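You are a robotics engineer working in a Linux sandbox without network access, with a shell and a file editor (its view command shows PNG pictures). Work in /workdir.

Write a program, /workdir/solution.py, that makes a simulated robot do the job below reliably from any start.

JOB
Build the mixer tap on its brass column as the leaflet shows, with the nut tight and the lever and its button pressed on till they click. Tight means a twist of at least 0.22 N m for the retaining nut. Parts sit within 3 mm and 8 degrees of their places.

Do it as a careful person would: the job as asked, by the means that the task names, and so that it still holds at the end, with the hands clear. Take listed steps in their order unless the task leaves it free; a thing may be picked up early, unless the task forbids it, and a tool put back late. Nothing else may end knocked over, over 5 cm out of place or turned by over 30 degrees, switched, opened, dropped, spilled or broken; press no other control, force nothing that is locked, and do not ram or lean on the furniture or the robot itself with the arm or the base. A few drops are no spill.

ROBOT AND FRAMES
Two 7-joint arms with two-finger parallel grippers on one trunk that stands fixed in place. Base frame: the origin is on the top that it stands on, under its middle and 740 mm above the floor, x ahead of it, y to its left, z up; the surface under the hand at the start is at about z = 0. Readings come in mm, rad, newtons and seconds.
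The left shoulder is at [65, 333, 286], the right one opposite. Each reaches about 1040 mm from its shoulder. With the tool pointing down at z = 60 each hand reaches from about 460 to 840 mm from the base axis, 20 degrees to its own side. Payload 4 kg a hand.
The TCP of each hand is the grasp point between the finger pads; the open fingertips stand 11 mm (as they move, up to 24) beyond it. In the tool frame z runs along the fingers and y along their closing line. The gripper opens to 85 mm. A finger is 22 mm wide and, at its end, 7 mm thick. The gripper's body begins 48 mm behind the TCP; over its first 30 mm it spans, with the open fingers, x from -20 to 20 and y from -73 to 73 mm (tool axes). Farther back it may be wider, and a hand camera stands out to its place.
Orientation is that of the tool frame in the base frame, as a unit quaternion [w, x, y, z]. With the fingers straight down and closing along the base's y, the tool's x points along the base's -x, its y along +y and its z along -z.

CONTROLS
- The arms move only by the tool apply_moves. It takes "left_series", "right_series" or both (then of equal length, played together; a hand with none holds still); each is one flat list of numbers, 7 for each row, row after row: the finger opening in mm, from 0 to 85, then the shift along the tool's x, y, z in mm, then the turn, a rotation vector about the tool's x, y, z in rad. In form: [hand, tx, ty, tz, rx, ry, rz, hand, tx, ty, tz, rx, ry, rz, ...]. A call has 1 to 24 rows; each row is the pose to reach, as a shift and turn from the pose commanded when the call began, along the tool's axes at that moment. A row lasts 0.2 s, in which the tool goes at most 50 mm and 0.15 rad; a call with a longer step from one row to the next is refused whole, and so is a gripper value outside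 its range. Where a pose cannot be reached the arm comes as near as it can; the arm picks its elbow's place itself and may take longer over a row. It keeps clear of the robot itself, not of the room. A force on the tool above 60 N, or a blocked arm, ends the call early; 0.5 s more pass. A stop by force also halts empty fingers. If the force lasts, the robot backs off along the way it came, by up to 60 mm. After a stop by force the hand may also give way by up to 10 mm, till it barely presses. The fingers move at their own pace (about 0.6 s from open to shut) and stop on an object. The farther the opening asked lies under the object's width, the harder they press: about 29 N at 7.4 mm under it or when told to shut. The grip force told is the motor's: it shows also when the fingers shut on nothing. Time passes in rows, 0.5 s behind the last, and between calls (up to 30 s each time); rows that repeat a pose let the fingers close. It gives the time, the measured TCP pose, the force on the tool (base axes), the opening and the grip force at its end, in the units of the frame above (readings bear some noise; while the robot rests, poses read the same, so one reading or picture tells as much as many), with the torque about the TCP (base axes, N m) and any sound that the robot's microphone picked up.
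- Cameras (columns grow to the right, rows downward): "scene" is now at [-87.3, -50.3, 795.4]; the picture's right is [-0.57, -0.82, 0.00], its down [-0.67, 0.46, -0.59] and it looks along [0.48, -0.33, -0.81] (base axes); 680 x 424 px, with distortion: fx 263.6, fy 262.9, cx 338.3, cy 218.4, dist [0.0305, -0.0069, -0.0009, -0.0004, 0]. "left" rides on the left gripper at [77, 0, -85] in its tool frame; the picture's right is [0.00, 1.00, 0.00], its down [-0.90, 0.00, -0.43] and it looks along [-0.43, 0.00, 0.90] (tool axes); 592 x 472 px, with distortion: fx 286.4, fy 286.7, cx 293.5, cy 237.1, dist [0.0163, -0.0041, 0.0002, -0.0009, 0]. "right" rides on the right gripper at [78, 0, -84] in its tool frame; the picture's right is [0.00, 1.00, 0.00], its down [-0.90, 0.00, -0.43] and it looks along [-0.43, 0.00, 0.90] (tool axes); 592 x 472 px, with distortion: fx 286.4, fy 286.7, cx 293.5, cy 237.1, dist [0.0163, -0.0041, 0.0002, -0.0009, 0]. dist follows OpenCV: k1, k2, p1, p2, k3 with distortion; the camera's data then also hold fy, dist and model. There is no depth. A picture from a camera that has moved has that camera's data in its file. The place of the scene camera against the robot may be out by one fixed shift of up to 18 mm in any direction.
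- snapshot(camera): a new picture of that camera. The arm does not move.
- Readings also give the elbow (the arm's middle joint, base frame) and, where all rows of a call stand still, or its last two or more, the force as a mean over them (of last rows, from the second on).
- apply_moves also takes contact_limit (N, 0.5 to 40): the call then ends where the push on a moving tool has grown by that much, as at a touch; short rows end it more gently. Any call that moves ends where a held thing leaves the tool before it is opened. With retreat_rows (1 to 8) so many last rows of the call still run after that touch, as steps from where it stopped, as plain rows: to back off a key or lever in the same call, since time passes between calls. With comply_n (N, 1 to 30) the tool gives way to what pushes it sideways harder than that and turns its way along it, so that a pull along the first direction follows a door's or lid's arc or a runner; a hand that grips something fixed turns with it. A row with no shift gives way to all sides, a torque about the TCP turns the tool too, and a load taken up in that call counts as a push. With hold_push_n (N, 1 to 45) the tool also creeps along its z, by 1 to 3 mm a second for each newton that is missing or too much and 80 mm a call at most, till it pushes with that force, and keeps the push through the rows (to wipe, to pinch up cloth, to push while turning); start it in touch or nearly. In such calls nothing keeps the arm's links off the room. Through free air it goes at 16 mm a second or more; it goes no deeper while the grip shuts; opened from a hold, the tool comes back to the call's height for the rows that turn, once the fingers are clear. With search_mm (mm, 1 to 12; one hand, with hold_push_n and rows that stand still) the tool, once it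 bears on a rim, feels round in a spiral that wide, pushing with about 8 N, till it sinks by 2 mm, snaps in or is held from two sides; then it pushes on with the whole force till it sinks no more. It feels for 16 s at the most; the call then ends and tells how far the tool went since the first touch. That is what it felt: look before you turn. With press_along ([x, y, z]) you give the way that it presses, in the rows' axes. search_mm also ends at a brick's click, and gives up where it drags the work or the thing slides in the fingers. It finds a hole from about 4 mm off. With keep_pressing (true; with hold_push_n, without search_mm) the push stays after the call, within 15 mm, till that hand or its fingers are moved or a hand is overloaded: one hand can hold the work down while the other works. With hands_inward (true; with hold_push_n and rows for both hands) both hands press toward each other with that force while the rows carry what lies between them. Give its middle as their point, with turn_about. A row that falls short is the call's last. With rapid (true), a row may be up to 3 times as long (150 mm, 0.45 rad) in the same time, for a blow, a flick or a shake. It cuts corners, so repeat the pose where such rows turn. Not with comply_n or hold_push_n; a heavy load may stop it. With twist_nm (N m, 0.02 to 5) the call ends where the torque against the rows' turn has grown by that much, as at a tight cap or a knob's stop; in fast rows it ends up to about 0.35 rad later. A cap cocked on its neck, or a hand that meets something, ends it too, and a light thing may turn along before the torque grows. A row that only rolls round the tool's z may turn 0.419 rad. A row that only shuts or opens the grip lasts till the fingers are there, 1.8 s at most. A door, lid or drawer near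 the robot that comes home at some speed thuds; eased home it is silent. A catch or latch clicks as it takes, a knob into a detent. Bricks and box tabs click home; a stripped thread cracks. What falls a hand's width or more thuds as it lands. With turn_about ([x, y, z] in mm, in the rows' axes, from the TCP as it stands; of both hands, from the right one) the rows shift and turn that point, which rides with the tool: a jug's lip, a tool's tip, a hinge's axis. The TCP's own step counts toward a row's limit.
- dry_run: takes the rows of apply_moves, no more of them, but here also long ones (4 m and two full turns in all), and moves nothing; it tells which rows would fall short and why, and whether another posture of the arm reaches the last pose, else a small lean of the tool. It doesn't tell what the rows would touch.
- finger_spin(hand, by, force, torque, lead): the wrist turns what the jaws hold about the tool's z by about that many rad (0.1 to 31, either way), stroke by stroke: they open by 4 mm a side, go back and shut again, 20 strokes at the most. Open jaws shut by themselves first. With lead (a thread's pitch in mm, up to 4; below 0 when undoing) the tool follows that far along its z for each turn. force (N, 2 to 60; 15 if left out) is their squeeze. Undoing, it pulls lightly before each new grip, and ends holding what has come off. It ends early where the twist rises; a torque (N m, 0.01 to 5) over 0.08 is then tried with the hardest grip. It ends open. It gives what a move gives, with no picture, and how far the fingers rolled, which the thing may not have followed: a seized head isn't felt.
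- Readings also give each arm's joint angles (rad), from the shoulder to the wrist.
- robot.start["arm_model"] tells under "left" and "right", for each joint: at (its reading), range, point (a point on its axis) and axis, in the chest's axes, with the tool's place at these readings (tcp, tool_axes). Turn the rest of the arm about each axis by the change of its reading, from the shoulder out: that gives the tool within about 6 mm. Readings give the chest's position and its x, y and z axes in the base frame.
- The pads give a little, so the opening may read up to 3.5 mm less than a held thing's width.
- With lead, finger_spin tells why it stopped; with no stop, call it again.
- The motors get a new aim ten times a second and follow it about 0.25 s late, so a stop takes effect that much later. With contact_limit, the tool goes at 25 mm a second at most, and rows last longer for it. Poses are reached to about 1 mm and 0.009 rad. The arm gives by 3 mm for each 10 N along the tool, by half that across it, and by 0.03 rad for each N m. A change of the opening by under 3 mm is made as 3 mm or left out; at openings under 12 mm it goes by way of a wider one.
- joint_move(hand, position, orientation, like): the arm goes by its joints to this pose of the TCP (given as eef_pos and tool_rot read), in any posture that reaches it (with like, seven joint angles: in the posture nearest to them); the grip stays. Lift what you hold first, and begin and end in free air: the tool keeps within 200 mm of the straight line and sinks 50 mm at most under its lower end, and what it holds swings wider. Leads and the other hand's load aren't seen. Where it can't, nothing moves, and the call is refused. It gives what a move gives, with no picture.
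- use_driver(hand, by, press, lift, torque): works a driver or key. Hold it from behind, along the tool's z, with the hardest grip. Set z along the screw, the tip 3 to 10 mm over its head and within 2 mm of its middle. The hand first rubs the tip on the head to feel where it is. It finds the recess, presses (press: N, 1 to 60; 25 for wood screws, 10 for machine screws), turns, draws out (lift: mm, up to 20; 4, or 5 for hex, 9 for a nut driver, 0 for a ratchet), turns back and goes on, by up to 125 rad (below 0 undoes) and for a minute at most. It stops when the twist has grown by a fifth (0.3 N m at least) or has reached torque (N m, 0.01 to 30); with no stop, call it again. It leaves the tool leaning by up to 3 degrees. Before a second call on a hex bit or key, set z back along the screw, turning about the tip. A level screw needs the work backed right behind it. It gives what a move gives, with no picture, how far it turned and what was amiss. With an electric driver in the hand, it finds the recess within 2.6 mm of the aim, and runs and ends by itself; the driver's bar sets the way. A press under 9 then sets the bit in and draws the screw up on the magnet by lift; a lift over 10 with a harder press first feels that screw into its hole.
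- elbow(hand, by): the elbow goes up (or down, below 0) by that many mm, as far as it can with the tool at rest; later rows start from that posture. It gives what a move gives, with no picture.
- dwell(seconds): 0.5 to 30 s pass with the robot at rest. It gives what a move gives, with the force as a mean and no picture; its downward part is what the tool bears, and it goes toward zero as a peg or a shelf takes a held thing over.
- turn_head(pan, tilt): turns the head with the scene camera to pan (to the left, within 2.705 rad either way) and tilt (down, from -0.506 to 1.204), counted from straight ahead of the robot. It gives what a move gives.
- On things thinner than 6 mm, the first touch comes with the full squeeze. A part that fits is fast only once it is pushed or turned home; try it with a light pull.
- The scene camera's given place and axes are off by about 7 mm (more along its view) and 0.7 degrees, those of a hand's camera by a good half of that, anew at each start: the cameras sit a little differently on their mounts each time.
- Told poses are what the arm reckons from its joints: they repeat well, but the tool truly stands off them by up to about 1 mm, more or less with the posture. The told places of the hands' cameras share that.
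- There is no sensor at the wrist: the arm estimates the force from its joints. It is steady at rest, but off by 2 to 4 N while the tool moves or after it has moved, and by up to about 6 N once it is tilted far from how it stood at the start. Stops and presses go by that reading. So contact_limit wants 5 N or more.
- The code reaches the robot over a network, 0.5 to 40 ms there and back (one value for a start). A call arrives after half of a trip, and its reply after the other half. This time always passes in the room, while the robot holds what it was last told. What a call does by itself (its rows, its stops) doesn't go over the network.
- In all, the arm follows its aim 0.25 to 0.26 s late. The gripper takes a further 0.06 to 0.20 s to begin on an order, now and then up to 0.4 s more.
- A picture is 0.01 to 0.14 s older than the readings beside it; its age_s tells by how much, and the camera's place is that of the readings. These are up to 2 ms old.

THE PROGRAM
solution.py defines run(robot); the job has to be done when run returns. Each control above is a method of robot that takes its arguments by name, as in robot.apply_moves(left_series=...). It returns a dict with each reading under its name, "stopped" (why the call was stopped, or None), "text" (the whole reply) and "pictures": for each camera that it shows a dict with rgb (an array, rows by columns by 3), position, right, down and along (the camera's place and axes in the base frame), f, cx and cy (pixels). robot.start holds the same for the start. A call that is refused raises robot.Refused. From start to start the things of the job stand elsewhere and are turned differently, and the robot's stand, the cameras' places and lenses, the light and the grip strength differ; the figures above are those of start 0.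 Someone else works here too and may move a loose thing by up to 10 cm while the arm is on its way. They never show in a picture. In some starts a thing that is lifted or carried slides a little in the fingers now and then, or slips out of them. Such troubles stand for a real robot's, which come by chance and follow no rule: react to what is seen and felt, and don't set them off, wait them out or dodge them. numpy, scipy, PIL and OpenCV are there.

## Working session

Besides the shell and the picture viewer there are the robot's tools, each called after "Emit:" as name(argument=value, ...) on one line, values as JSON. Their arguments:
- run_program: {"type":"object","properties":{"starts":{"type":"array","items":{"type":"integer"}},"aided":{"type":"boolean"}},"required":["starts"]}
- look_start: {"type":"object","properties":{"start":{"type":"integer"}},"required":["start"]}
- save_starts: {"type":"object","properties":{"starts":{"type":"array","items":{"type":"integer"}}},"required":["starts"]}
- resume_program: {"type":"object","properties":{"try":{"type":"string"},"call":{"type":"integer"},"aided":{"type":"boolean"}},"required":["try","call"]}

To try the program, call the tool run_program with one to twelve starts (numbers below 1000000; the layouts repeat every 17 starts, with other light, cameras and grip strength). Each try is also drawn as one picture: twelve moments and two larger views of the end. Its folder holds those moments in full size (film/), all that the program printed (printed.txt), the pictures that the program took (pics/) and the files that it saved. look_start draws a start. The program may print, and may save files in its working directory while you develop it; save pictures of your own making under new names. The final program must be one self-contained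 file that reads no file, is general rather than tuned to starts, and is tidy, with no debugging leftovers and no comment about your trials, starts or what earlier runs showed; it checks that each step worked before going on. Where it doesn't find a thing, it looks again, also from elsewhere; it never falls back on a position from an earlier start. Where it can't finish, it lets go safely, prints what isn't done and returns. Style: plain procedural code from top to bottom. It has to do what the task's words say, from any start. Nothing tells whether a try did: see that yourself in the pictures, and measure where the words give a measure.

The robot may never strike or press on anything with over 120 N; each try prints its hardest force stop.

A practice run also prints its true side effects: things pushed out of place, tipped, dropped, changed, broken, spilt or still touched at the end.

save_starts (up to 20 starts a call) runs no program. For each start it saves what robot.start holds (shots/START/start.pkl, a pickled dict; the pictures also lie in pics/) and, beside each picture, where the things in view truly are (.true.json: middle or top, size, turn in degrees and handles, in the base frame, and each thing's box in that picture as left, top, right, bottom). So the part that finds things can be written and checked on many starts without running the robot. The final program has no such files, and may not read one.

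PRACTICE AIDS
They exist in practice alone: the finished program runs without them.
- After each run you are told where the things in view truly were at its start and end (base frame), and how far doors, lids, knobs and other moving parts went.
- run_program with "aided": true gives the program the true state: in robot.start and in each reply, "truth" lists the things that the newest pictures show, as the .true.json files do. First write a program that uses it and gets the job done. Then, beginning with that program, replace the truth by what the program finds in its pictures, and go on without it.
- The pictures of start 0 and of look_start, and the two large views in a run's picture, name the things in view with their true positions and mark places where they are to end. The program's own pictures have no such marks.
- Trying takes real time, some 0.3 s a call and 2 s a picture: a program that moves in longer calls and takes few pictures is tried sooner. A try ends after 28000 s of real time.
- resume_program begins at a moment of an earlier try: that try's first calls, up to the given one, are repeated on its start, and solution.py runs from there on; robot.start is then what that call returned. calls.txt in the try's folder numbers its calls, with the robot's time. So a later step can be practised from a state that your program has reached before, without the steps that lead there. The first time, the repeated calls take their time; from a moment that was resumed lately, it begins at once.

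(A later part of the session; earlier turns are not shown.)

```bash
cd /workdir && for r in 015 016 017 018 019 020; do echo "== $r"; grep -n "finger_spin" runs/${r}_*/solution.py | cut -c1-220; tail -n 14 runs/${r}_*/printed.txt | cut -c1-200; done; grep -B3 -A3 "1.257" runs/02*/log.txt | cut -c1-150
```

```text
== 015
620:            r=call('finger_spin',hand=h,by=3.14,force=20,torque=0.35,lead=1.5); shot(h,'spin')
0 [385.  -36.9 122.8] -0.716 F[ 1.  1. -1.] T[-0.28  0.29 -0.1 ] w64.8 g0.1   [([385.0, -35.0, 110.0], 0, 30.0, [95.0, 125.0])]
['fingers rolled: 3.142', 'strokes: 2'] ['stopped', 'text', 't', 'fingers rolled', 'strokes', 'truth', 'pictures']
1 [384.7 -35.7 122.6] -0.668 F[ 1.  1. -1.] T[-0.26  0.32 -0.19] w64.8 g0.0   [([385.0, -35.0, 109.0], 0, -151.0, [94.0, 124.0])]
['fingers rolled: 3.142', 'strokes: 3'] 
2 [385.3 -35.8 121.7] -0.66 F[ 1.  1. -2.] T[-0.22  0.29 -0.05] w64.8 g0.0   [([385.0, -35.0, 109.0], 0, 29.0, [94.0, 124.0])]
['fingers rolled: 3.142', 'strokes: 3'] 
3 [385.7 -35.8 120.9] -0.651 F[ 2.  1. -1.] T[-0.13  0.14 -0.05] w64.8 g0.2   [([385.0, -35.0, 108.0], 0, -151.0, [93.0, 123.0])]
['fingers rolled: 3.142', 'strokes: 3'] 
4 [384.7 -35.9 120.2] -0.656 F[-1.  1. -0.] T[-0.12  0.06 -0.07] w64.8 g0.0   [([385.0, -35.0, 107.0], 0, 27.0, [92.0, 122.0])]
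['fingers rolled: 3.142', 'strokes: 3'] 
5 [385.7 -35.6 119.4] -0.653 F[1. 1. 1.] T[-0.12  0.26  0.07] w64.4 g0.2   [([385.0, -35.0, 106.0], 0, -155.0, [91.0, 121.0])]
['fingers rolled: 3.142', 'strokes: 3'] 
6 [386.1 -35.8 119.5] -0.773 F[ 1.  0. -0.] T[ 0.08  0.08 -0.23] w64.0 g0.0  the twist at the wrist ro [([385.0, -35.0, 106.0], 0, -167.0, [91.0, 121.0])]
['fingers rolled: 0.017', 'strokes: 2', 'stopped: the twist at the wrist rose to the torque asked for'] 
== 016
0.03 0.024 F[-0. -0.  0.] T[0.1  0.15 0.17] w50.4 g31.6   [-167.0]
0.04 0.042 F[ 0. -1.  0.] T[0.09 0.05 0.12] w50.8 g31.5   [-167.0]
0.06 0.058 F[ 1. -3.  0.] T[ 0.42 -0.16  0.3 ] w50.8 g31.4   [-168.0]
0.08 0.08 F[ 4. -1. -1.] T[ 0.2  -0.1   0.46] w50.8 g31.7   [-168.0]
0.1 0.096 F[ 2. -1. -1.] T[ 0.07 -0.17  0.29] w50.8 g31.8   [-168.0]
0.13 0.129 F[ 3. -2. -1.] T[0.03 0.05 0.36] w51.2 g31.8   [-169.0]
0.16 0.161 F[-0. -2. -1.] T[-0.27  0.15  0.3 ] w51.2 g32.0   [-169.0]
0.2 0.204 F[-2. -1. -4.] T[ 0.18 -0.01  0.34] w51.7 g31.7   [-169.0]
0.25 0.255 F[-1. -2. -4.] T[ 0.11 -0.11  0.09] w51.7 g31.8   [-169.0]
0.3 0.306 F[ 0. -2. -1.] T[-0.62  0.25  0.13] w51.7 g31.8   [-169.0]
0.4 0.399 F[-1. -3. -1.] T[-0.25  0.27 -0.18] w50.8 g32.0   [-169.0]
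0.5 0.482 F[-1. -5.  2.] T[-0.4   0.52  0.44] w50.8 g31.7   [-169.0]
0.7 0.712 F[-1. -5.  1.] T[0.   0.18 0.11] w51.7 g31.7   [-169.0]
1.0 0.995 F[-3. -2.  0.] T[-0.09  0.17  0.28] w51.7 g32.2   [-169.0]
== 017
moved
cover dome right lean 0 err [-0.6 -0.5 -0.8] F[-1.  1. -0.] T[-0.15 -0.1  -0.09] w59.6 g32.2  
 up F[ 2.  1. -2.] T[-0.01  0.41 -0.08] w59.6 g31.7  
 over [ 0.9  0.4 -0.4] F[ 2.  0. -2.] T[-0.04  0.33 -0.1 ] w59.6 g31.8   [([386.0, -36.0, 179.0], 0, -60.0)]
 down [ 0.6  0.6 90.5] F[0. 0. 2.] T[-0.09  0.09 -0.09] w59.6 g31.6  stopped in row 10 (right 
 left [([384.0, -36.0, 112.0], 2, -60.0, [90.0, 135.0])]
tap lever right lean 0.1 err [0.4 0.2 0.3] F[ 0.  0. -0.] T[ 0.03  0.17 -0.27] w42.0 g32.0  
 up F[ 0. -0. -2.] T[-0.06  0.1  -0.01] w42.0 g32.1  
 over [ 0.5 -0.9  0.3] F[ 1.  1. -2.] T[-0.2   0.17 -0.02] w42.0 g32.0   [([348.0, -36.0, 175.0], 0, -91.0)]
 down [  0.5   0.4 137.9] F[-0.  1. -0.] T[-0.29 -0.07 -0.16] w42.0 g31.0  stopped in row 12 (right 
10 [ 0.2  0.4 -0.1] F[-1.  0.  9.] T[-0.34 -0.04 -0.13] w42.0 g31.8   [-1.39, -0.42, 8.27] ["right joints allow a turn about the tool's z of: [6.283, -1.745]"] [([349.0, -34.0, 154.0], 0, -91.0)]
20 [ 1.2  0.6 -5.7] F[-1. -1. 17.] T[-0.4   0.03 -0.01] w42.0 g31.8   [-2.2, -1.26, 15.97] ["right joints allow a turn about the tool's z of: [6.283, -1.745]"] [([349.0, -34.0, 154.0], 0, -91.0)]
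30 [  1.2   0.3 -10.8] F[-4. -4. 29.] T[-0.43  0.14 -0.01] w42.0 g31.0   [-3.12, -3.12, 26.38] ["right joints allow a turn about the tool's z of: [6.283, -1.745]", 'heard: snap'] [([349.0, -35.0, 153.
 left [([349.0, -35.0, 154.0], 0, -91.0, [137.0, 171.0])]
== 018
  File "solution.py", line 629, in run
    n='cover button'; h=put(n,pick(n),166,150); leave(n,h)
                              ~~~~^^^
  File "solution.py", line 585, in pick
    travel(h,g+UP*70,G,230,min(w+16,85)); shot(h,n+' hover')
    ~~~~~~^^^^^^^^^^^^^^^^^^^^^^^^^^^^^^
  File "solution.py", line 225, in travel
    reposture(hand, over_end, axes)
    ~~~~~~~~~^^^^^^^^^^^^^^^^^^^^^^
  File "solution.py", line 163, in reposture
    raise Trouble("the %s arm found no way: %s" % (hand, refusal))
<run_path>.Trouble: the left arm found no way: it found no way there; nothing moved
== 019
Traceback (most recent call last):
  File "solution.py", line 627, in run
    n='cover button'; del state['column']['left']; h=put(n,pick(n),166,150); leave(n,h)
                                                     ~~~^^^^^^^^^^^^^^^^^^^
  File "solution.py", line 596, in put
    travel(h,at(top+6),G,230); e=settle(h,at(top+6),G); shot(h,n+' over'); print(' over',e,st(h),[(t['centre'],t['tilt'],t['yaw']) for t in tr().get(n,[]) if t['centre'][2]>60])
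    ~~~~~~^^^^^^^^^^^^^^^^^^^
  File "solution.py", line 229, in travel
    raise Trouble("the %s arm was stopped on its way: %s" % (hand, stop))
<run_path>.Trouble: the right arm was stopped on its way: stopped in row 11 (right hand): the held thing left the tool; the commanded pose is now the measured one
== 020
cover button right lean 0.5 err [0.3 0.3 0.1] F[0. 1. 1.] T[-0.2   0.08  0.08] w18.1 g31.9  
 up F[ 2.  1. -0.] T[-0.03  0.3  -0.14] w18.1 g31.9  
 over [-0.8  0.1 -0.1] F[ 2. -0. -1.] T[ 0.12  0.18 -0.09] w18.1 g31.8   [([385.0, -36.0, 179.0], 2, 0.0)]
 down [ -0.5   0.4 160.3] F[ 1. -0.  1.] T[ 0.03  0.3  -0.04] w18.1 g31.7  stopped in row 8 (right h
 left [([385.0, -36.0, 167.0], 0, 1.0, [160.0, 175.0])]
touch 174.5 F[ 1.  0. -1.] T[-0.14  0.13 -0.04] w0.0 g25.7 snap stopped in row 7 (right h
8 [ 0.4  0.1 -0.7] F[-1. -2.  8.] T[-0.24  0.2  -0.1 ] w0.0 g21.7   [-0.83, -1.76, 7.59]
12 [ 0.4  0.1 -0.8] F[-2. -3. 12.] T[-0.24  0.24 -0.1 ] w0.0 g22.6   [-1.63, -2.73, 11.62]
16 [ 0.4  0.2 -0.8] F[-2. -4. 16.] T[-0.27  0.23 -0.1 ] w0.0 g22.5   [-2.44, -3.69, 15.74]
20 [ 0.4  0.2 -0.9] F[-3. -5. 20.] T[-0.29  0.28 -0.1 ] w0.0 g21.8   [-3.17, -4.6, 19.73]
25 [ 0.4  0.2 -0.9] F[-4. -6. 24.] T[-0.29  0.32 -0.1 ] w0.0 g21.9   [-4.08, -5.75, 24.55]
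30 [ 0.4  0.3 -1. ] F[-5. -7. 30.] T[-0.33  0.36 -0.08] w0.0 g21.9   [-4.98, -6.89, 29.64]
touch 173.9 F[1. 1. 0.] T[-0.19  0.2  -0.16] w0.0 g22.7  stopped in row 2 (right h
 left [([385.0, -36.0, 166.0], 0, 1.0, [159.0, 174.0])]
runs/025_start101/log.txt- lowered True 0.5
runs/025_start101/log.txt- spin None 12.008 5 -2.0 
runs/025_start101/log.txt- spin the twist at the wrist rose to the torque asked for 7.086 4 -3.6 
runs/025_start101/log.txt: spin the twist at the wrist rose to the torque asked for 1.257 3 -2.0 
runs/025_start101/log.txt-== limiter ring call 292 t 539.5 q3 0.695
runs/025_start101/log.txt- inspect limiter ring [110. 223.   0.] ['0.56 [108. 223.]']
runs/025_start101/log.txt- plan right True 3.1 tilt 0.0 [-0.  0. 25.]
```

```bash
cd /workdir; ls; wc -l src/*.py
```

```text
cal.pkl
dev.py
ed.py
lib0.py
main0.py
mk.sh
mont.py
pics
runs
shots
show.py
solution.py
src
start0
t_cal.py
t_cal2.py
t_cart.sh
t_close.py
t_col.py
t_colr.py
t_det.py
t_detr.py
t_e.py
t_fit2.py
t_geo.py
t_geo2.py
t_geo3.py
t_geo4.py
t_hold.py
t_hub.py
t_kin.py
t_leads.py
t_lk.py
t_map.py
t_over.py
t_pix.py
t_pl.py
t_pl2.py
t_pl3.py
t_plan.py
t_ring.py
t_shadow.py
t_side.py
t_side2.py
t_sight.py
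t_slip.py
t_sp.py
t_sp2.py
t_spot.py
t_survey.py
t_tr.py
t_z.py
v
    72 src/a_head.py
    61 src/b_arm.py
   121 src/c_move.py
   120 src/d_cam.py
   132 src/e_fit.py
    53 src/f_plate.py
    92 src/g_parts.py
   138 src/h_room.py
   283 src/i_find.py
   109 src/j_grasp.py
   151 src/k_handle.py
   163 src/l_build.py
    70 src/m_start.py
    25 src/t1.py
    88 src/t2.py
    98 src/t3.py
    96 src/t3lib.py
   111 src/t4.py
    77 src/y1.py
    77 src/y2.py
    67 src/z_dev.py
    61 src/z_lib.py
  2265 total
```

```bash
cd /workdir; cat src/a_head.py src/b_arm.py src/c_move.py src/d_cam.py
```

```text
"""Builds the mixer tap on its brass column. Lengths are in mm, angles in rad, forces in N."""
from functools import lru_cache
from itertools import islice, product

import cv2
import numpy as np
from scipy.spatial.transform import Rotation

HANDS = ("left", "right")
UP = np.array([0.0, 0.0, 1.0])
WRIST = 309.5                   # from the wrist's middle to the TCP
UPPER_ARM, FOREARM = 420.8, 314.3

state = {}                      # the robot, its last reply and all that has been found out


class Trouble(Exception):
    """A step did not work out."""


class View(dict):
    """A picture and its camera's data; it is hashable so that what is worked out from it can be kept for a while."""
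    __hash__ = object.__hash__


# ---------------------------------------------------------------- geometry

def turn(rotvec):
    return Rotation.from_rotvec(np.asarray(rotvec, float)).as_matrix()


def rotvec(matrix):
    return Rotation.from_matrix(matrix).as_rotvec()


def unit(vector):
    return np.asarray(vector, float) / np.linalg.norm(vector)


def wrap(angle):
    return (angle + np.pi) % (2 * np.pi) - np.pi


def heading(angle):
    return np.array([np.cos(angle), np.sin(angle), 0.0])


def bearing(vector):
    return float(np.arctan2(vector[1], vector[0]))


def compose(outer, inner):
    """A pose (position and axes) given within another one."""
    return outer[0] + outer[1] @ inner[0], outer[1] @ inner[1]


def inverse(frame):
    return -frame[1].T @ frame[0], frame[1].T


def raised(frame, height):
    return frame[0] + height * UP, frame[1]


def backed(tool, distance):
    return tool[0] - distance * tool[1][:, 2], tool[1]


def down(yaw, lean=0.0):
    """Tool axes with the fingers down and the camera toward yaw; lean tips the wrist toward the camera."""
    return turn(yaw * UP) @ turn([0, lean, 0]) @ np.diag([1.0, -1.0, -1.0])


# ---------------------------------------------------------------- the arms

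def pose(hand):
    w, x, y, z = state["reply"][hand + "_tool_rot"]
    return np.array(state["reply"][hand + "_eef_pos"], float), Rotation.from_quat([x, y, z, w]).as_matrix()


def joints(hand):
    return np.array(state["reply"][hand + "_joint angles"], float)


def shoulder(hand):
    base = state["model"][hand]["point"][0]
    return np.array([base[0], base[1], 0.0]) + state["chest"]


def fingertip(opening):
    """How far the fingertips stand beyond the TCP."""
    return float(np.interp(opening, [0, 25, 45, 65, 85], [24.1, 23.9, 21.7, 17.6, 10.8]))


def forward(hand, angles):
    """Tool position and axes, and the joints' points and axes, for seven joint angles."""
    model = state["model"][hand]
    steps = Rotation.from_rotvec(np.array(model["axis"]) * (angles - model["at"])[:, None]).as_matrix()
    axes, shift, points, directions = np.eye(3), state["chest"], [], []
    for point, axis, step in zip(np.array(model["point"]), np.array(model["axis"]), steps):
        points.append(axes @ point + shift)
        directions.append(axes @ axis)
        axes = axes @ step
        shift = points[-1] - axes @ point
    tool = axes @ np.array(model["tool_axes"]).T
    return axes @ model["tcp"] + shift, tool, np.array(points), np.array(directions)


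def posture(hand, position, axes):
    """Joint angles with the elbow straight above the line from shoulder to wrist, or None if out of reach."""
    reach = position - WRIST * axes[:, 2] - shoulder(hand)
    span = np.linalg.norm(reach)
    if not 252 < span < 715:
        return None
    side = 1 if hand == "right" else -1
    bend = np.arccos((span ** 2 - UPPER_ARM ** 2 - FOREARM ** 2) / (2 * UPPER_ARM * FOREARM))
    raised = np.arccos(reach[2] / span) - np.arcsin(FOREARM * np.sin(bend) / span)
    roll = wrap(bearing(axes[:, 0]) - bearing(reach))
    angles = np.array([side * bearing(reach), raised, 0, bend, 0, np.pi - raised - bend, side * roll])
    free = [0, 1, 3, 4, 5, 6]
    for _ in range(25):
        tcp, tool, points, directions = forward(hand, angles)
        error = np.concatenate([(position - tcp) / 300, rotvec(axes @ tool.T)])
        if np.linalg.norm(error) < 2e-3:
            angles = wrap(angles)
            limits = np.array(state["model"][hand]["range"])
            inside = (angles > limits[:, 0] + 0.03) & (angles < limits[:, 1] - 0.03)
            return angles if inside.all() else None
        slope = np.vstack([np.cross(directions, tcp - points).T / 300, directions.T])[:, free]
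        step = np.linalg.solve(slope.T @ slope + 1e-4 * np.eye(6), slope.T @ error)
        angles[free] += step / max(1.0, np.abs(step).max() / 0.5)
    return None


def call(name, **arguments):
    """Uses one control of the robot and keeps its reply."""
    try:
        reply = getattr(state["robot"], name)(**arguments)
    except state["robot"].Refused as refusal:
        raise Trouble("%s was refused: %s" % (name, refusal))
    if "t" in reply:
        state["reply"] = reply
    if "snap" in str(reply.get("heard")):
        state["clicks"] += 1
    trace(name, reply) #DBG
    return reply


def series(hand, start, poses, opening):
    position, axes = start
    rows, twist = [], np.zeros(3)
    for row_position, row_axes in poses:
        short = rotvec(axes.T @ row_axes)
        long = short - 2 * np.pi * short / max(np.linalg.norm(short), 1e-9)
        twist = long if np.linalg.norm(long - twist) < np.linalg.norm(short - twist) else short
        rows.append([opening, *(axes.T @ (row_position - position)), *twist])
    return {hand + "_series": [float(number) for row in rows for number in row]}


def follow(hand, poses, opening=None, **options):
    """Plays a list of tool poses, in as many calls as it takes. Returns why it was stopped, or None."""
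    if opening is not None:
        state["opening"][hand] = opening
    start = pose(hand)
    for first in range(0, len(poses), 20):
        chunk = poses[first:first + 20]
        reply = call("apply_moves", **series(hand, start, chunk, state["opening"][hand]), **options)
        if reply["stopped"]:
            return reply["stopped"]
        start = chunk[-1]
    return None


def line(start, end, step=35.0):
    twist = rotvec(start[1].T @ end[1])
    count = int(np.ceil(max(np.linalg.norm(end[0] - start[0]) / step, np.linalg.norm(twist) / 0.13, 1)))
    return [(start[0] + (end[0] - start[0]) * part, start[1] @ turn(twist * part))
            for part in np.arange(1, count + 1) / count]


def move(hand, position, axes=None, opening=None, step=35.0, **options):
    """Moves the tool along a straight line."""
    start = pose(hand)
    end = (np.asarray(position, float), start[1] if axes is None else axes)
    return follow(hand, line(start, end, step), opening, **options)


def settle(hand, position, axes):
    """Asks for a pose until the arm has truly come to it."""
    for _ in range(3):
        here, tool = pose(hand)
        if np.linalg.norm(here - position) < 0.4 and np.linalg.norm(rotvec(axes @ tool.T)) < 0.006:
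            return
        stop = follow(hand, line((here, tool), (position, axes), 10) + [(position, axes)])
        if stop:
            raise Trouble("the %s arm was stopped: %s" % (hand, stop))


def set_opening(hand, opening):
    follow(hand, [pose(hand)] * 3, opening)
    return state["reply"][hand + "_width"]


def reposture(hand, position, axes):
    """Goes to a pose by the joints, ending with the elbow up."""
    x, y, z, w = Rotation.from_matrix(axes).as_quat()
    angles = posture(hand, position, axes)
    if angles is None:
        raise Trouble("the %s arm cannot reach %s" % (hand, np.round(position)))
    call("joint_move", hand=hand, position=position.tolist(), orientation=[w, x, y, z], like=angles.tolist())


def polar(hand, position, axes):
    """A pose as wrist place (from the shoulder), roll against the arm's plane, and the remaining lean."""
    reach = position - WRIST * axes[:, 2] - shoulder(hand)
    lean = np.cross(-UP, axes[:, 2])
    lean = lean * np.arccos(np.clip(-axes[2, 2], -1, 1)) / max(np.linalg.norm(lean), 1e-9)
    yaw = bearing((turn(-lean) @ axes)[:, 0])
    return reach, wrap(yaw - bearing(reach)), turn(-yaw * UP) @ lean


def swing(hand, start, end):
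    """Poses from start to end that keep the wrist off the shoulder and the last joint off its stop."""
    (reach0, roll0, lean0), (reach1, roll1, lean1) = polar(hand, *start), polar(hand, *end)
    if np.linalg.norm(start[0] - pose(hand)[0]) < 400 and abs(roll0) > 2.2:
        told = joints(hand)[6] * (1 if hand == "right" else -1)
        roll0 = told + wrap(roll0 - told) if abs(told) > 1.6 else roll0
    radius0, radius1 = np.hypot(*reach0[:2]), np.hypot(*reach1[:2])
    dense = []
    for part in np.linspace(0, 1, 300):
        azimuth = bearing(reach0) + part * (bearing(reach1) - bearing(reach0))
        chord = reach0 + part * (reach1 - reach0)
        radius = max(chord @ heading(azimuth), min(radius0 + part * (radius1 - radius0), 300))
        yaw = azimuth + roll0 + part * (roll1 - roll0)
        axes = turn(yaw * UP) @ turn(lean0 + part * (lean1 - lean0)) @ down(0)
        dense.append((shoulder(hand) + radius * heading(azimuth) + chord[2] * UP + WRIST * axes[:, 2], axes))
    poses, last = [], dense[0]
    for here in dense[1:-1]:
        if np.linalg.norm(here[0] - last[0]) > 32 or np.linalg.norm(rotvec(last[1].T @ here[1])) > 0.115:
            poses.append(here)
            last = here
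    return poses + [end]


def in_reach(hand, poses):
    """Asks the robot whether the arm can follow these poses from where it is."""
    picks = np.unique(np.linspace(0, len(poses) - 1, 24).round().astype(int))
    try:
        reply = call("dry_run", **series(hand, pose(hand), [poses[i] for i in picks], state["opening"][hand]))
    except Trouble as refusal:
        dbg('REFUSED',str(refusal)[:100]) #DBG
        return False
    if "fall short" in reply["text"]: dbg(reply['text'][:200]) #DBG
    return "fall short" not in reply["text"]

# ---------------------------------------------------------------- cameras

CAMERA_PLACE, CAMERA_TILT = np.array([77.0, 0.0, -84.6]), 0.445     # of a hand's camera, in the tool frame


def as_view(camera, picture):
    """A picture with all that is needed to measure in it."""
    view = View(camera=camera, rgb=np.asarray(picture["rgb"]), dist=np.array(picture["dist"], float),
                told=(np.array(picture["position"], float),
                      np.column_stack([picture["right"], picture["down"], picture["along"]])),
                lens=np.array([[picture["f"], 0, picture["cx"]], [0, picture["fy"], picture["cy"]], [0, 0, 1.0]]))
    if camera in HANDS:
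        view["tool"], view["width"] = pose(camera), state["reply"][camera + "_width"]
    note(view) #DBG
    return view


def look(camera):
    return as_view(camera, call("snapshot", camera=camera)["pictures"][camera])


def camera_pose(view, mount=None):
    """The told place and axes of the camera, corrected by how it sits on its mount."""
    mount = state["mount"][view["camera"]] if mount is None else mount
    position, axes = view["told"]
    return position - state["offset"][view["camera"]] + axes @ mount[:3], axes @ turn(mount[3:])


def told_offset(views):
    """The steady shift between the told places of a hand's camera and the told poses of its tool."""
    slope = np.vstack([np.hstack([np.eye(3), view["told"][1]]) for view in views] + [0.02 * np.eye(6)])
    shifts = [view["told"][0] - view["tool"][0] - view["tool"][1] @ CAMERA_PLACE for view in views] + [np.zeros(6)]
    return np.linalg.lstsq(slope, np.concatenate(shifts), rcond=None)[0][:3]


def project(view, points, mount=None):
    position, axes = camera_pose(view, mount)
    local = (np.asarray(points, float) - position) @ axes
    depth = np.maximum(local[..., 2], 1e-3)
    x, y = np.clip(local[..., 0] / depth, -2, 2), np.clip(local[..., 1] / depth, -2, 2)
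    k1, k2, p1, p2 = view["dist"][:4]
    r2 = x * x + y * y
    gain = 1 + k1 * r2 + k2 * r2 * r2
    u = x * gain + 2 * p1 * x * y + p2 * (r2 + 2 * x * x)
    v = y * gain + 2 * p2 * x * y + p1 * (r2 + 2 * y * y)
    lens = view["lens"]
    return np.stack([lens[0, 0] * u + lens[0, 2], lens[1, 1] * v + lens[1, 2]], axis=-1)


def on_plane(view, pixels, height):
    """Where the rays through these pixels meet a level plane."""
    position, axes = camera_pose(view)
    flat = cv2.undistortPoints(np.array(pixels, float).reshape(-1, 1, 2), view["lens"], view["dist"])[:, 0]
    rays = np.column_stack([flat, np.ones(len(flat))]) @ axes.T
    return position + rays * ((height - position[2]) / np.minimum(rays[:, 2], -1e-3))[:, None]


def sample(image, pixels):
    """The image's values between its pixels; zero outside it."""
    shape = pixels.shape[:-1]
    flat = pixels.reshape(-1, 2).astype(np.float32)
    padded = np.concatenate([flat, np.zeros((-len(flat) % 512, 2), np.float32)]).reshape(-1, 512, 2)
    values = cv2.remap(image, padded, None, cv2.INTER_LINEAR)
    return values.reshape((-1,) + image.shape[2:])[:len(flat)].reshape(shape + image.shape[2:])


def in_sight(view, points):
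    """Which points lie inside the picture and are not behind the hand's own fingers."""
    position, axes = camera_pose(view)
    pixels = project(view, points)
    rows, columns = view["rgb"].shape[:2]
    u, v = pixels[..., 0], pixels[..., 1]
    inside = (u > 2) & (u < columns - 3) & (v > 2) & (v < rows - 3) & ((points - position) @ axes[:, 2] > 20)
    if view["camera"] in HANDS:
        tcp, tool = view["tool"]
        eye, local = (position - tcp) @ tool, (points - tcp) @ tool
        gap, tip = view["width"] / 2, fingertip(view["width"])
        for x in (12, 0, -12):
            part = (eye[0] - x) / np.maximum(eye[0] - local[..., 0], 1e-3)
            aside, depth = np.abs(eye[1] + part * (local[..., 1] - eye[1])), eye[2] + part * (local[..., 2] - eye[2])
            finger = (aside > gap - 1.5) & (depth < tip + 2) & ((aside < gap + 11) | (depth < tip - 16))
            inside &= ~((part < 1) & (finger | (depth < -30)))
    return inside


def ground(x_range, y_range, pitch, height):
    xs, ys = np.meshgrid(np.arange(*x_range, pitch), np.arange(*y_range, pitch), indexing="ij")
    return np.stack([xs, ys, np.full(xs.shape, float(height))], axis=-1)


def bench_colour(view, logs):
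    """The commonest green on the bench in this view or, if it shows too little, in the camera's last one."""
    points = ground((-60, 560), (-1200, 800), 5, 0).reshape(-1, 3)
    seen = sample(cv2.blur(logs, (3, 3)), project(view, points[in_sight(view, points)]))
    red, blue = seen[:, 1], seen[:, 2]
    seen = seen[(red + blue < -0.16) & (red > -0.5) & (red < 0.15) & (blue > -0.6) & (blue < 0.05)]
    if len(seen) > 400:
        counts, reds, blues = np.histogram2d(seen[:, 1], seen[:, 2], 65, [[-0.5, 0.15], [-0.6, 0.05]])
        i, j = np.unravel_index(cv2.GaussianBlur(counts, (0, 0), 2).argmax(), counts.shape)
        state["bench"][view["camera"]] = np.median(seen[np.hypot(seen[:, 1] - reds[i], seen[:, 2] - blues[j]) < 0.06], axis=0)
    return state["bench"].get(view["camera"], np.float32([4.7, -0.17, -0.23]))


@lru_cache(2)
def colours(view):
    """Per pixel: brightness, redness and blueness, as logarithms against the green of the bench."""
    logs = np.log(cv2.GaussianBlur(view["rgb"].astype(np.float32), (0, 0), 0.7) + 6)
    logs = np.dstack([logs.mean(axis=2), logs[..., 0] - logs[..., 1], logs[..., 2] - logs[..., 1]])
    if "bench" not in view:
        view["bench"] = bench_colour(view, logs)
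    return logs - view["bench"]


def peaks(score, spacing, least):
    """Indices of the local maxima above a least value, the best first."""
    tops = cv2.dilate(score, np.ones((2 * spacing + 1,) * 2, np.uint8))
    found = np.argwhere((score >= tops) & (score > least))
    return [tuple(index) for index in found[np.argsort(-score[tuple(found.T)])]]
```

```bash
cd /workdir; cat src/e_fit.py src/f_plate.py src/g_parts.py
```

```text
# ---------------------------------------------------------------- fitting outlines to pictures
# An outline is an array with a row for each edge point: the point, the edge's direction, and the change of colour
# (in the layers of shades) that is expected across the edge, from its right side to its left.


def edge_rows(points, directions, change):
    points = np.asarray(points, float)
    change = np.pad(unit(change), (0, 5 - len(change)))
    return np.hstack([points, np.broadcast_to(directions, points.shape), np.tile(change, (len(points), 1))])


def circle(radius, height, change, middle=(0, 0), count=48):
    """A level circle; change is the colour inside it less that outside it."""
    angles = np.arange(count) * 2 * np.pi / count
    cos, sin = np.cos(angles), np.sin(angles)
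    points = np.column_stack([middle[0] + radius * cos, middle[1] + radius * sin, np.full(count, height)])
    return edge_rows(points, np.column_stack([-sin, cos, 0 * cos]), change)


def stroke(start, end, change, count=8):
    return edge_rows(np.linspace(start, end, count), unit(np.subtract(end, start)), change)


def flanks(eye, start, end, radius, change, count=8):
    """The two outer edges of a round bar as the eye sees them; change is the bar's colour less that beside it."""
    start, end = np.array(start, float), np.array(end, float)
    along = unit(end - start)
    toward = eye - start - along * ((eye - start) @ along)
    near = min(radius / max(np.linalg.norm(toward), 1e-9), 1.0)
    toward = unit(toward + 1e-9)
    forth, aside = radius * near * toward, radius * np.sqrt(1 - near ** 2) * np.cross(along, toward)
    return np.vstack([stroke(start + forth + aside, end + forth + aside, change, count),
                      stroke(end + forth - aside, start + forth - aside, change, count)])


def drum(eye, radius, low, high, change):
    """The silhouette of a cylinder about the z axis."""
    top, bottom = circle(radius, high, change), circle(radius, low, change)
    near = top[:, :2] @ eye[:2] > radius ** 2
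    rows = [top[near != (eye[2] > high)], bottom[near != (eye[2] < low)]]
    count = int(np.hypot(*eye[:2]) / np.linalg.norm(eye) * (high - low) / 2.5)
    if near.any() and count > 1:
        rows.append(flanks(eye, (0, 0, low), (0, 0, high), radius, change, count))
    return np.vstack(rows)


def behind(points, eye, radius, low, high):
    """Which points an upright cylinder about the z axis hides from the eye."""
    along = eye - points
    rise = np.where(np.abs(along[:, 2]) < 1e-6, 1e-6, along[:, 2])
    enter, leave = np.sort([(low - points[:, 2]) / rise, (high - points[:, 2]) / rise], axis=0)
    enter, leave = np.maximum(enter, 0), np.minimum(leave, 1)
    nearest = -np.sum(points[:, :2] * along[:, :2], axis=1) / np.maximum(np.sum(along[:, :2] ** 2, axis=1), 1e-9)
    gap = np.linalg.norm(points[:, :2] + along[:, :2] * np.clip(nearest, enter, leave)[:, None], axis=1)
    return (leave > enter + 1e-6) & (gap < radius)


@lru_cache(7)
def shades(view):
    """The picture, scaled so that the bench reads 1 in every colour, with two more layers: how grey and how blue it is."""
    _, red, blue = colours(view).transpose(2, 0, 1)
    grey = np.clip(red / 0.17, 0, 1) * np.clip((blue + 0.2) / 0.15, 0, 1) * np.clip((0.42 - red) / 0.12, 0, 1)
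    level, red, blue = view["bench"]
    bench = np.exp(level - (red + blue) / 3 + np.float32([red, 0, blue]))
    layers = np.dstack([(view["rgb"] + np.float32(6)) / bench, 0.5 * grey, 0.5 * likeness(view, BLUE)])
    return cv2.GaussianBlur(layers, (0, 0), 0.8)


def left_of(pixels, ahead):
    """Unit vectors across an edge in the picture, toward its left side."""
    along = ahead - pixels
    along /= np.maximum(np.linalg.norm(along, axis=-1, keepdims=True), 1e-9)
    return np.stack([along[..., 1], -along[..., 0]], axis=-1)


def find_edges(view, pixels, normals, change, reach):
    """For each edge point, the offset along its normal of the best edge within reach, and that edge's strength."""
    offsets = np.arange(-reach - 1.5, reach + 1.6, 0.5)
    profile = sample(shades(view), pixels[:, None] + normals[:, None] * offsets[None, :, None])
    strength = np.maximum(np.sum((profile[:, 4:] - profile[:, :-4]) * change[:, None], axis=-1), 0)
    offsets = offsets[2:-2]
    is_top = (strength[:, 1:-1] >= strength[:, :-2]) & (strength[:, 1:-1] > strength[:, 2:])
    liking = np.sqrt(strength[:, 1:-1]) * is_top * np.exp(-0.5 * (offsets[1:-1] / reach) ** 2)
    rows, best = np.arange(len(pixels)), liking.argmax(axis=1) + 1
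    before, top, after = strength[rows, best - 1], strength[rows, best], strength[rows, best + 1]
    fraction = np.clip(0.5 * (after - before) / np.maximum(2 * top - before - after, 1e-6), -0.5, 0.5)
    return offsets[best] + 0.5 * fraction, top * (liking.max(axis=1) > 0)


def fit(views, outline, placed, guess, reaches, prior=None):
    """Fits numbers so that an outline lies on the edges in the pictures.

    placed(numbers, view) gives the outline's position and axes and the camera's mount; outline(eye) gives the edges
    seen from a place in the outline's own frame. Returns the numbers and the share of edge points that were met.
    """
    numbers = np.array(guess, float)

    def pixels_of(values, view, points):
        position, axes, mount = placed(values, view)
        return project(view, position + points @ axes.T, mount)

    def misses(values):
        parts = [weight * np.sum((pixels_of(values, view, points) - found) * normals, axis=1)
                 for view, points, found, normals, weight in edges]
        return np.concatenate(parts)

    for reach in reaches:
        edges = []
        for view in views:
            position, axes, mount = placed(numbers, view)
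            rows = outline(axes.T @ (camera_pose(view, mount)[0] - position))
            rows = rows[in_sight(view, position + rows[:, :3] @ axes.T)]
            if len(rows):
                pixels = pixels_of(numbers, view, rows[:, :3])
                normals = left_of(pixels, pixels_of(numbers, view, rows[:, :3] + 0.1 * rows[:, 3:6]))
                offsets, strength = find_edges(view, pixels, normals, rows[:, 6:], reach)
                weight = np.clip((strength - 0.04) / 0.12, 0, 1)
                edges.append((view, rows[:, :3], pixels + normals * offsets[:, None], normals, weight))
        if sum(len(edge[1]) for edge in edges) < 12:
            return numbers, 0.0
        for _ in range(4):
            miss = misses(numbers)
            trust = 1 / (1 + (miss / max(0.4, reach / 4)) ** 2)
            slope = np.column_stack([(misses(numbers + 1e-4 * step) - miss) / 1e-4 for step in np.eye(len(numbers))])
            stiffness = 1e-6 + (0 if prior is None else 1 / np.square(prior)) * np.ones(len(numbers))
            numbers -= np.linalg.solve(slope.T @ (trust[:, None] * slope) + np.diag(stiffness),
                                       slope.T @ (trust * miss) + stiffness * (numbers - guess))
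    weight = np.concatenate([edge[4] for edge in edges])
    state['dbg_edges'], state['dbg_miss'] = edges, misses(numbers) #DBG
    return numbers, float(np.mean((np.abs(misses(numbers)) < 0.9 * weight) & (weight > 0.2)))


# ---------------------------------------------------------------- the plate with the column

PLATE_TOP, DOT_SPAN = 20.0, 54.0


def shifted(image, x, y, pitch):
    """A map of the bench, read x and y mm farther on."""
    return np.roll(image, (-round(x / pitch), -round(y / pitch)), (0, 1))


def spot_plate(view):
    """Score (up to 3), middle and yaw of the best red dot, blue dot and dark triangle on wood."""
    points = ground((150, 620), (-1000, 700), 2.5, PLATE_TOP)
    flat = sample(colours(view), project(view, points)) * in_sight(view, points)[..., None]
    inner = cv2.GaussianBlur(flat, (0, 0), 1.5)
    around = np.median([shifted(inner, *(16 * heading(a)[:2]), 2.5) for a in np.arange(10) * np.pi / 5], axis=0)
    spots = inner - around
    on_wood = (around[..., 1] > 0.22) & (around[..., 2] < -0.08)
    wood = ((inner[..., 1] > 0.22) & (inner[..., 2] < -0.08)).astype(np.float32)
    marks = [spots[..., 1] / 0.45, np.minimum(spots[..., 2] / 0.5, -spots[..., 1] / 0.2), -spots[..., 0] / 0.3]
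    marks = [cv2.GaussianBlur(cv2.dilate(np.clip(mark * on_wood, 0, 1), np.ones((3, 3), np.uint8)), (0, 0), 0.7)
             for mark in marks]
    best = (0.0, None, None)
    for yaw in np.radians(np.arange(-180, 180, 3)):
        frame = turn(yaw * UP)[:2, :2]
        score = sum(shifted(mark, *(frame @ at), 2.5)
                    for mark, at in zip(marks, ([0, DOT_SPAN], [0, -DOT_SPAN], [-42, 0])))
        score *= sum(shifted(wood, *(frame @ [x, y]), 2.5) for x in (-28, 28) for y in (-62, -40, 40, 62)) / 8
        if score.max() > best[0]:
            best = (float(score.max()), points[np.unravel_index(score.argmax(), score.shape)], float(yaw))
    return best



def plate_outline(eye):
    """The dots, the triangle and the screws, in the plate's frame."""
    corners = [(-51.45, 0, 0), (-37.56, -7.2, 0), (-37.56, 7.2, 0)]
    rows = [circle(8.75, 0, (0, -1, -0.2), (0, DOT_SPAN), 24), circle(8.75, 0, (-1, -0.3, 0.8), (0, -DOT_SPAN), 24)]
    rows += [stroke(corners[i], corners[i - 2], (-1, -0.6, -0.2))[2:-2] for i in range(3)]
    rows += [circle(3.66, 0.7, (0, 0.4, 1), (x, y), 12) for x in (-48, 48) for y in (-68, 68)]
    rows = np.vstack(rows)
    return rows[~behind(rows[:, :3], eye, 25, 0, 82)]


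def fit_plate(views, middle, yaw, mount):
    """The plate's middle and yaw, the camera's mount, and the share of the marks' edges that were met."""
    def placed(numbers, view):
        return np.array([numbers[0], numbers[1], PLATE_TOP]), turn(numbers[2] * UP), numbers[3:]

    numbers, met = fit(views, plate_outline, placed, [middle[0], middle[1], yaw, *mount],
                       (12, 8, 5, 3, 2), [300, 300, 30, 15, 15, 15, 0.06, 0.06, 0.06])
    return np.array([numbers[0], numbers[1], 0.0]), numbers[2], numbers[3:], met


# ---------------------------------------------------------------- the parts
# A part's frame has its origin under the middle of its round body, z up its axis and x toward its tube, lug or handle.
# tint: the ranges of its redness, blueness and perhaps brightness; face: inner radius, outer radius and height of its top face;
# grip: its width between the fingers, and how high over its underside the fingertips stay.

GREY, BRASS, RED = ((0.1, 0.38), (-0.17, 0.3), (-0.75, 9)), ((0.11, 0.48), (-3, -0.06)), ((0.62, 3), (-1, 0.6))
BLUE, TEAL = ((-3, 0.15), (0.38, 2)), ((-3, -0.13), (0.03, 0.6))
PARTS = {
    "foot ring": dict(tint=GREY, face=(22.7, 28, 11), radius=28.5, height=12, grip=(57, 1.5)),
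    "glide ring": dict(tint=GREY, face=(22.5, 28, 7.5), radius=28, height=8, grip=(56, 1.5)),
    "spout": dict(tint=GREY, face=(22.7, 27.3, 42), radius=26.5, height=42, grip=(21, None)),
    "cartridge": dict(tint=BLUE, face=(0, 20, 22), radius=17.5, height=70, grip=(9, 49)),
    "nut": dict(tint=BRASS, face=(0, 25, 26), radius=25.5, height=30, grip=(51, 8)),
    "limiter ring": dict(tint=RED, face=(12, 16.5, 8), radius=16.5, height=9, grip=(33, 1.5)),
    "dome": dict(tint=GREY, face=(18.4, 26, 42), radius=29, height=43, grip=(58, 12)),
    "lever": dict(tint=GREY, face=(0, 20, 28), radius=21, height=28, grip=(42, 6)),
    "button": dict(tint=TEAL, face=(0, 9, 13), radius=9, height=15, grip=(18, 5)),
}
KEYED = ("spout", "cartridge", "lever")
LIGHTER, DARKER, GREYER, BLUER = (1, 0.5, 1, 2), (-1, -0.5, -1, -2), (0, 0, 0, 1), (0, 0, 0, 0, 1)
TUBE = np.array([[40, 0, 25.0], [140, 0, 63.0]])
SPOUT_TIP = 0.23                # how far the spout tips forward when it stands on the bench
HANDLE = np.array([[30, 0, 23.5], [88, 0, 32.5]])


def outline_of(name, eye, keyed=True):
    """The edges of a part that can be seen from a place in its own frame."""
    if name == "foot ring":
        rows = [circle(22.7, 10.9, DARKER), circle(27.7, 11.3, LIGHTER)]
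    elif name == "glide ring":
        rows = [circle(22.5, 7.2, DARKER), circle(28.3, 7.6, LIGHTER)]
    elif name == "spout":
        rows = [flanks(eye, *TUBE, 9, GREYER, 20)]
        if eye[2] > 42 + 0.5 * np.hypot(*eye[:2]):
            rows += [circle(22.5, 42, np.negative(GREYER)), circle(26.7, 42, GREYER)]
        else:
            rows += [drum(eye, 26, 0, 42, GREYER), flanks(eye, (161, 0, 31), (161, 0, 54), 10, GREYER, 8)]
    elif name == "cartridge":
        stem = [(4.3, -4.3, 69.6), (4.3, 4.3, 69.6), (-4.3, 4.3, 69.6), (-4.3, -4.3, 69.6)]
        lug = [(18, -3, 30), (21.4, -3, 30), (21.4, 3, 30), (18, 3, 30)]
        body, neck = drum(eye, 17.5, 0, 35.5, BLUER), drum(eye, 11.6, 35.5, 46.5, np.negative(BLUER))
        rows = [body[~behind(body[:, :3], eye, 13, 35, 47) & ~behind(body[:, :3], eye, 7, 35, 70)],
                neck[behind(neck[:, :3], 2 * neck[:, :3].mean(axis=0) - eye, 17, 0, 35.5) & ~behind(neck[:, :3], eye, 7, 35, 70)]]
        if keyed:
            lug = np.vstack([stroke(lug[i], lug[i + 1], LIGHTER, 5)[1:-1] for i in range(3)])
            rows += [lug[~behind(lug[:, :3], eye, 17, 0, 35)]] + [stroke(stem[i - 1], stem[i], LIGHTER, 5)[1:-1] for i in range(4)]
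    elif name == "nut":
        rows = [circle(12.4, 29.4, (-1, -0.7, 0)), circle(25.5, 29.5, (1, 0.3, -0.3))]
    elif name == "limiter ring":
        rows = [circle(11.9, 7.8, (-1, 0.3, 0)), circle(16.9, 8, (1, -0.3, -0.2))]
    elif name == "dome":
        rows = [circle(18.4, 43, DARKER), circle(27.4, 38.9, LIGHTER)]
    elif name == "lever":
        rows = [circle(5.8, 28, DARKER, count=24), circle(20.5, 27.3, (1, 0, 1), count=36),
                stroke(HANDLE[0] - [0, 9.1, 0], HANDLE[1] - [0, 8.3, 0], (0.4, 0.2, 0.4, 2), 16),
                stroke(HANDLE[1] + [0, 8.3, 0], HANDLE[0] + [0, 9.1, 0], (0.4, 0.2, 0.4, 2), 16)]
    else:
        rows = [drum(eye, 9.1, 5.5, 13.5, (-1, 0.3, 0.7))]
    return np.vstack(rows)


@lru_cache(3)
def likeness(view, tint):
    """Per pixel, from 0 to 1: how well its colour matches a tint."""
    light, red, blue = colours(view).transpose(2, 0, 1)
    inside = [np.minimum(value - low, high - value) / blur + 0.5
              for value, (low, high), blur in zip((red, blue - 0.2 * light, light), tint, (0.08, 0.12, 0.3))]
    return np.clip(inside, 0, 1).prod(axis=0)


def spot(view, tint, face, x_range, y_range):
    """Scores (up to 1) and places of the round faces of this colour and size that the view shows."""
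    inner, outer, height = face
    points = ground(x_range, y_range, 2.0, height)
    seen = in_sight(view, points)
    flat = sample(likeness(view, tint), project(view, points)) * seen
    x, y = np.meshgrid(*[np.arange(-40, 41, 2.0)] * 2, indexing="ij")
    radius, sector = np.hypot(x, y), np.floor(np.arctan2(y, x) / np.pi * 2 + 0.5) % 4

    def mean(image, mask):
        return cv2.filter2D(image, -1, (mask / mask.sum()).astype(np.float32), borderType=cv2.BORDER_CONSTANT)

    band = (radius >= inner) & (radius <= outer)
    arcs = np.array([mean(flat, band & (sector == k)) for k in range(4)])
    beside = mean(flat, (radius > outer + 4) & (radius < outer + 11))
    if inner:
        beside = np.maximum(beside, mean(flat, radius < inner - 3))
    score = (arcs.mean(axis=0) + arcs.min(axis=0)) / 2 - beside
    score *= mean(seen.astype(np.float32), radius < outer + 6) > 0.9
    return [(float(score[index]), points[index] * [1, 1, 0]) for index in peaks(score, 8, 0.15)[:8]]
```

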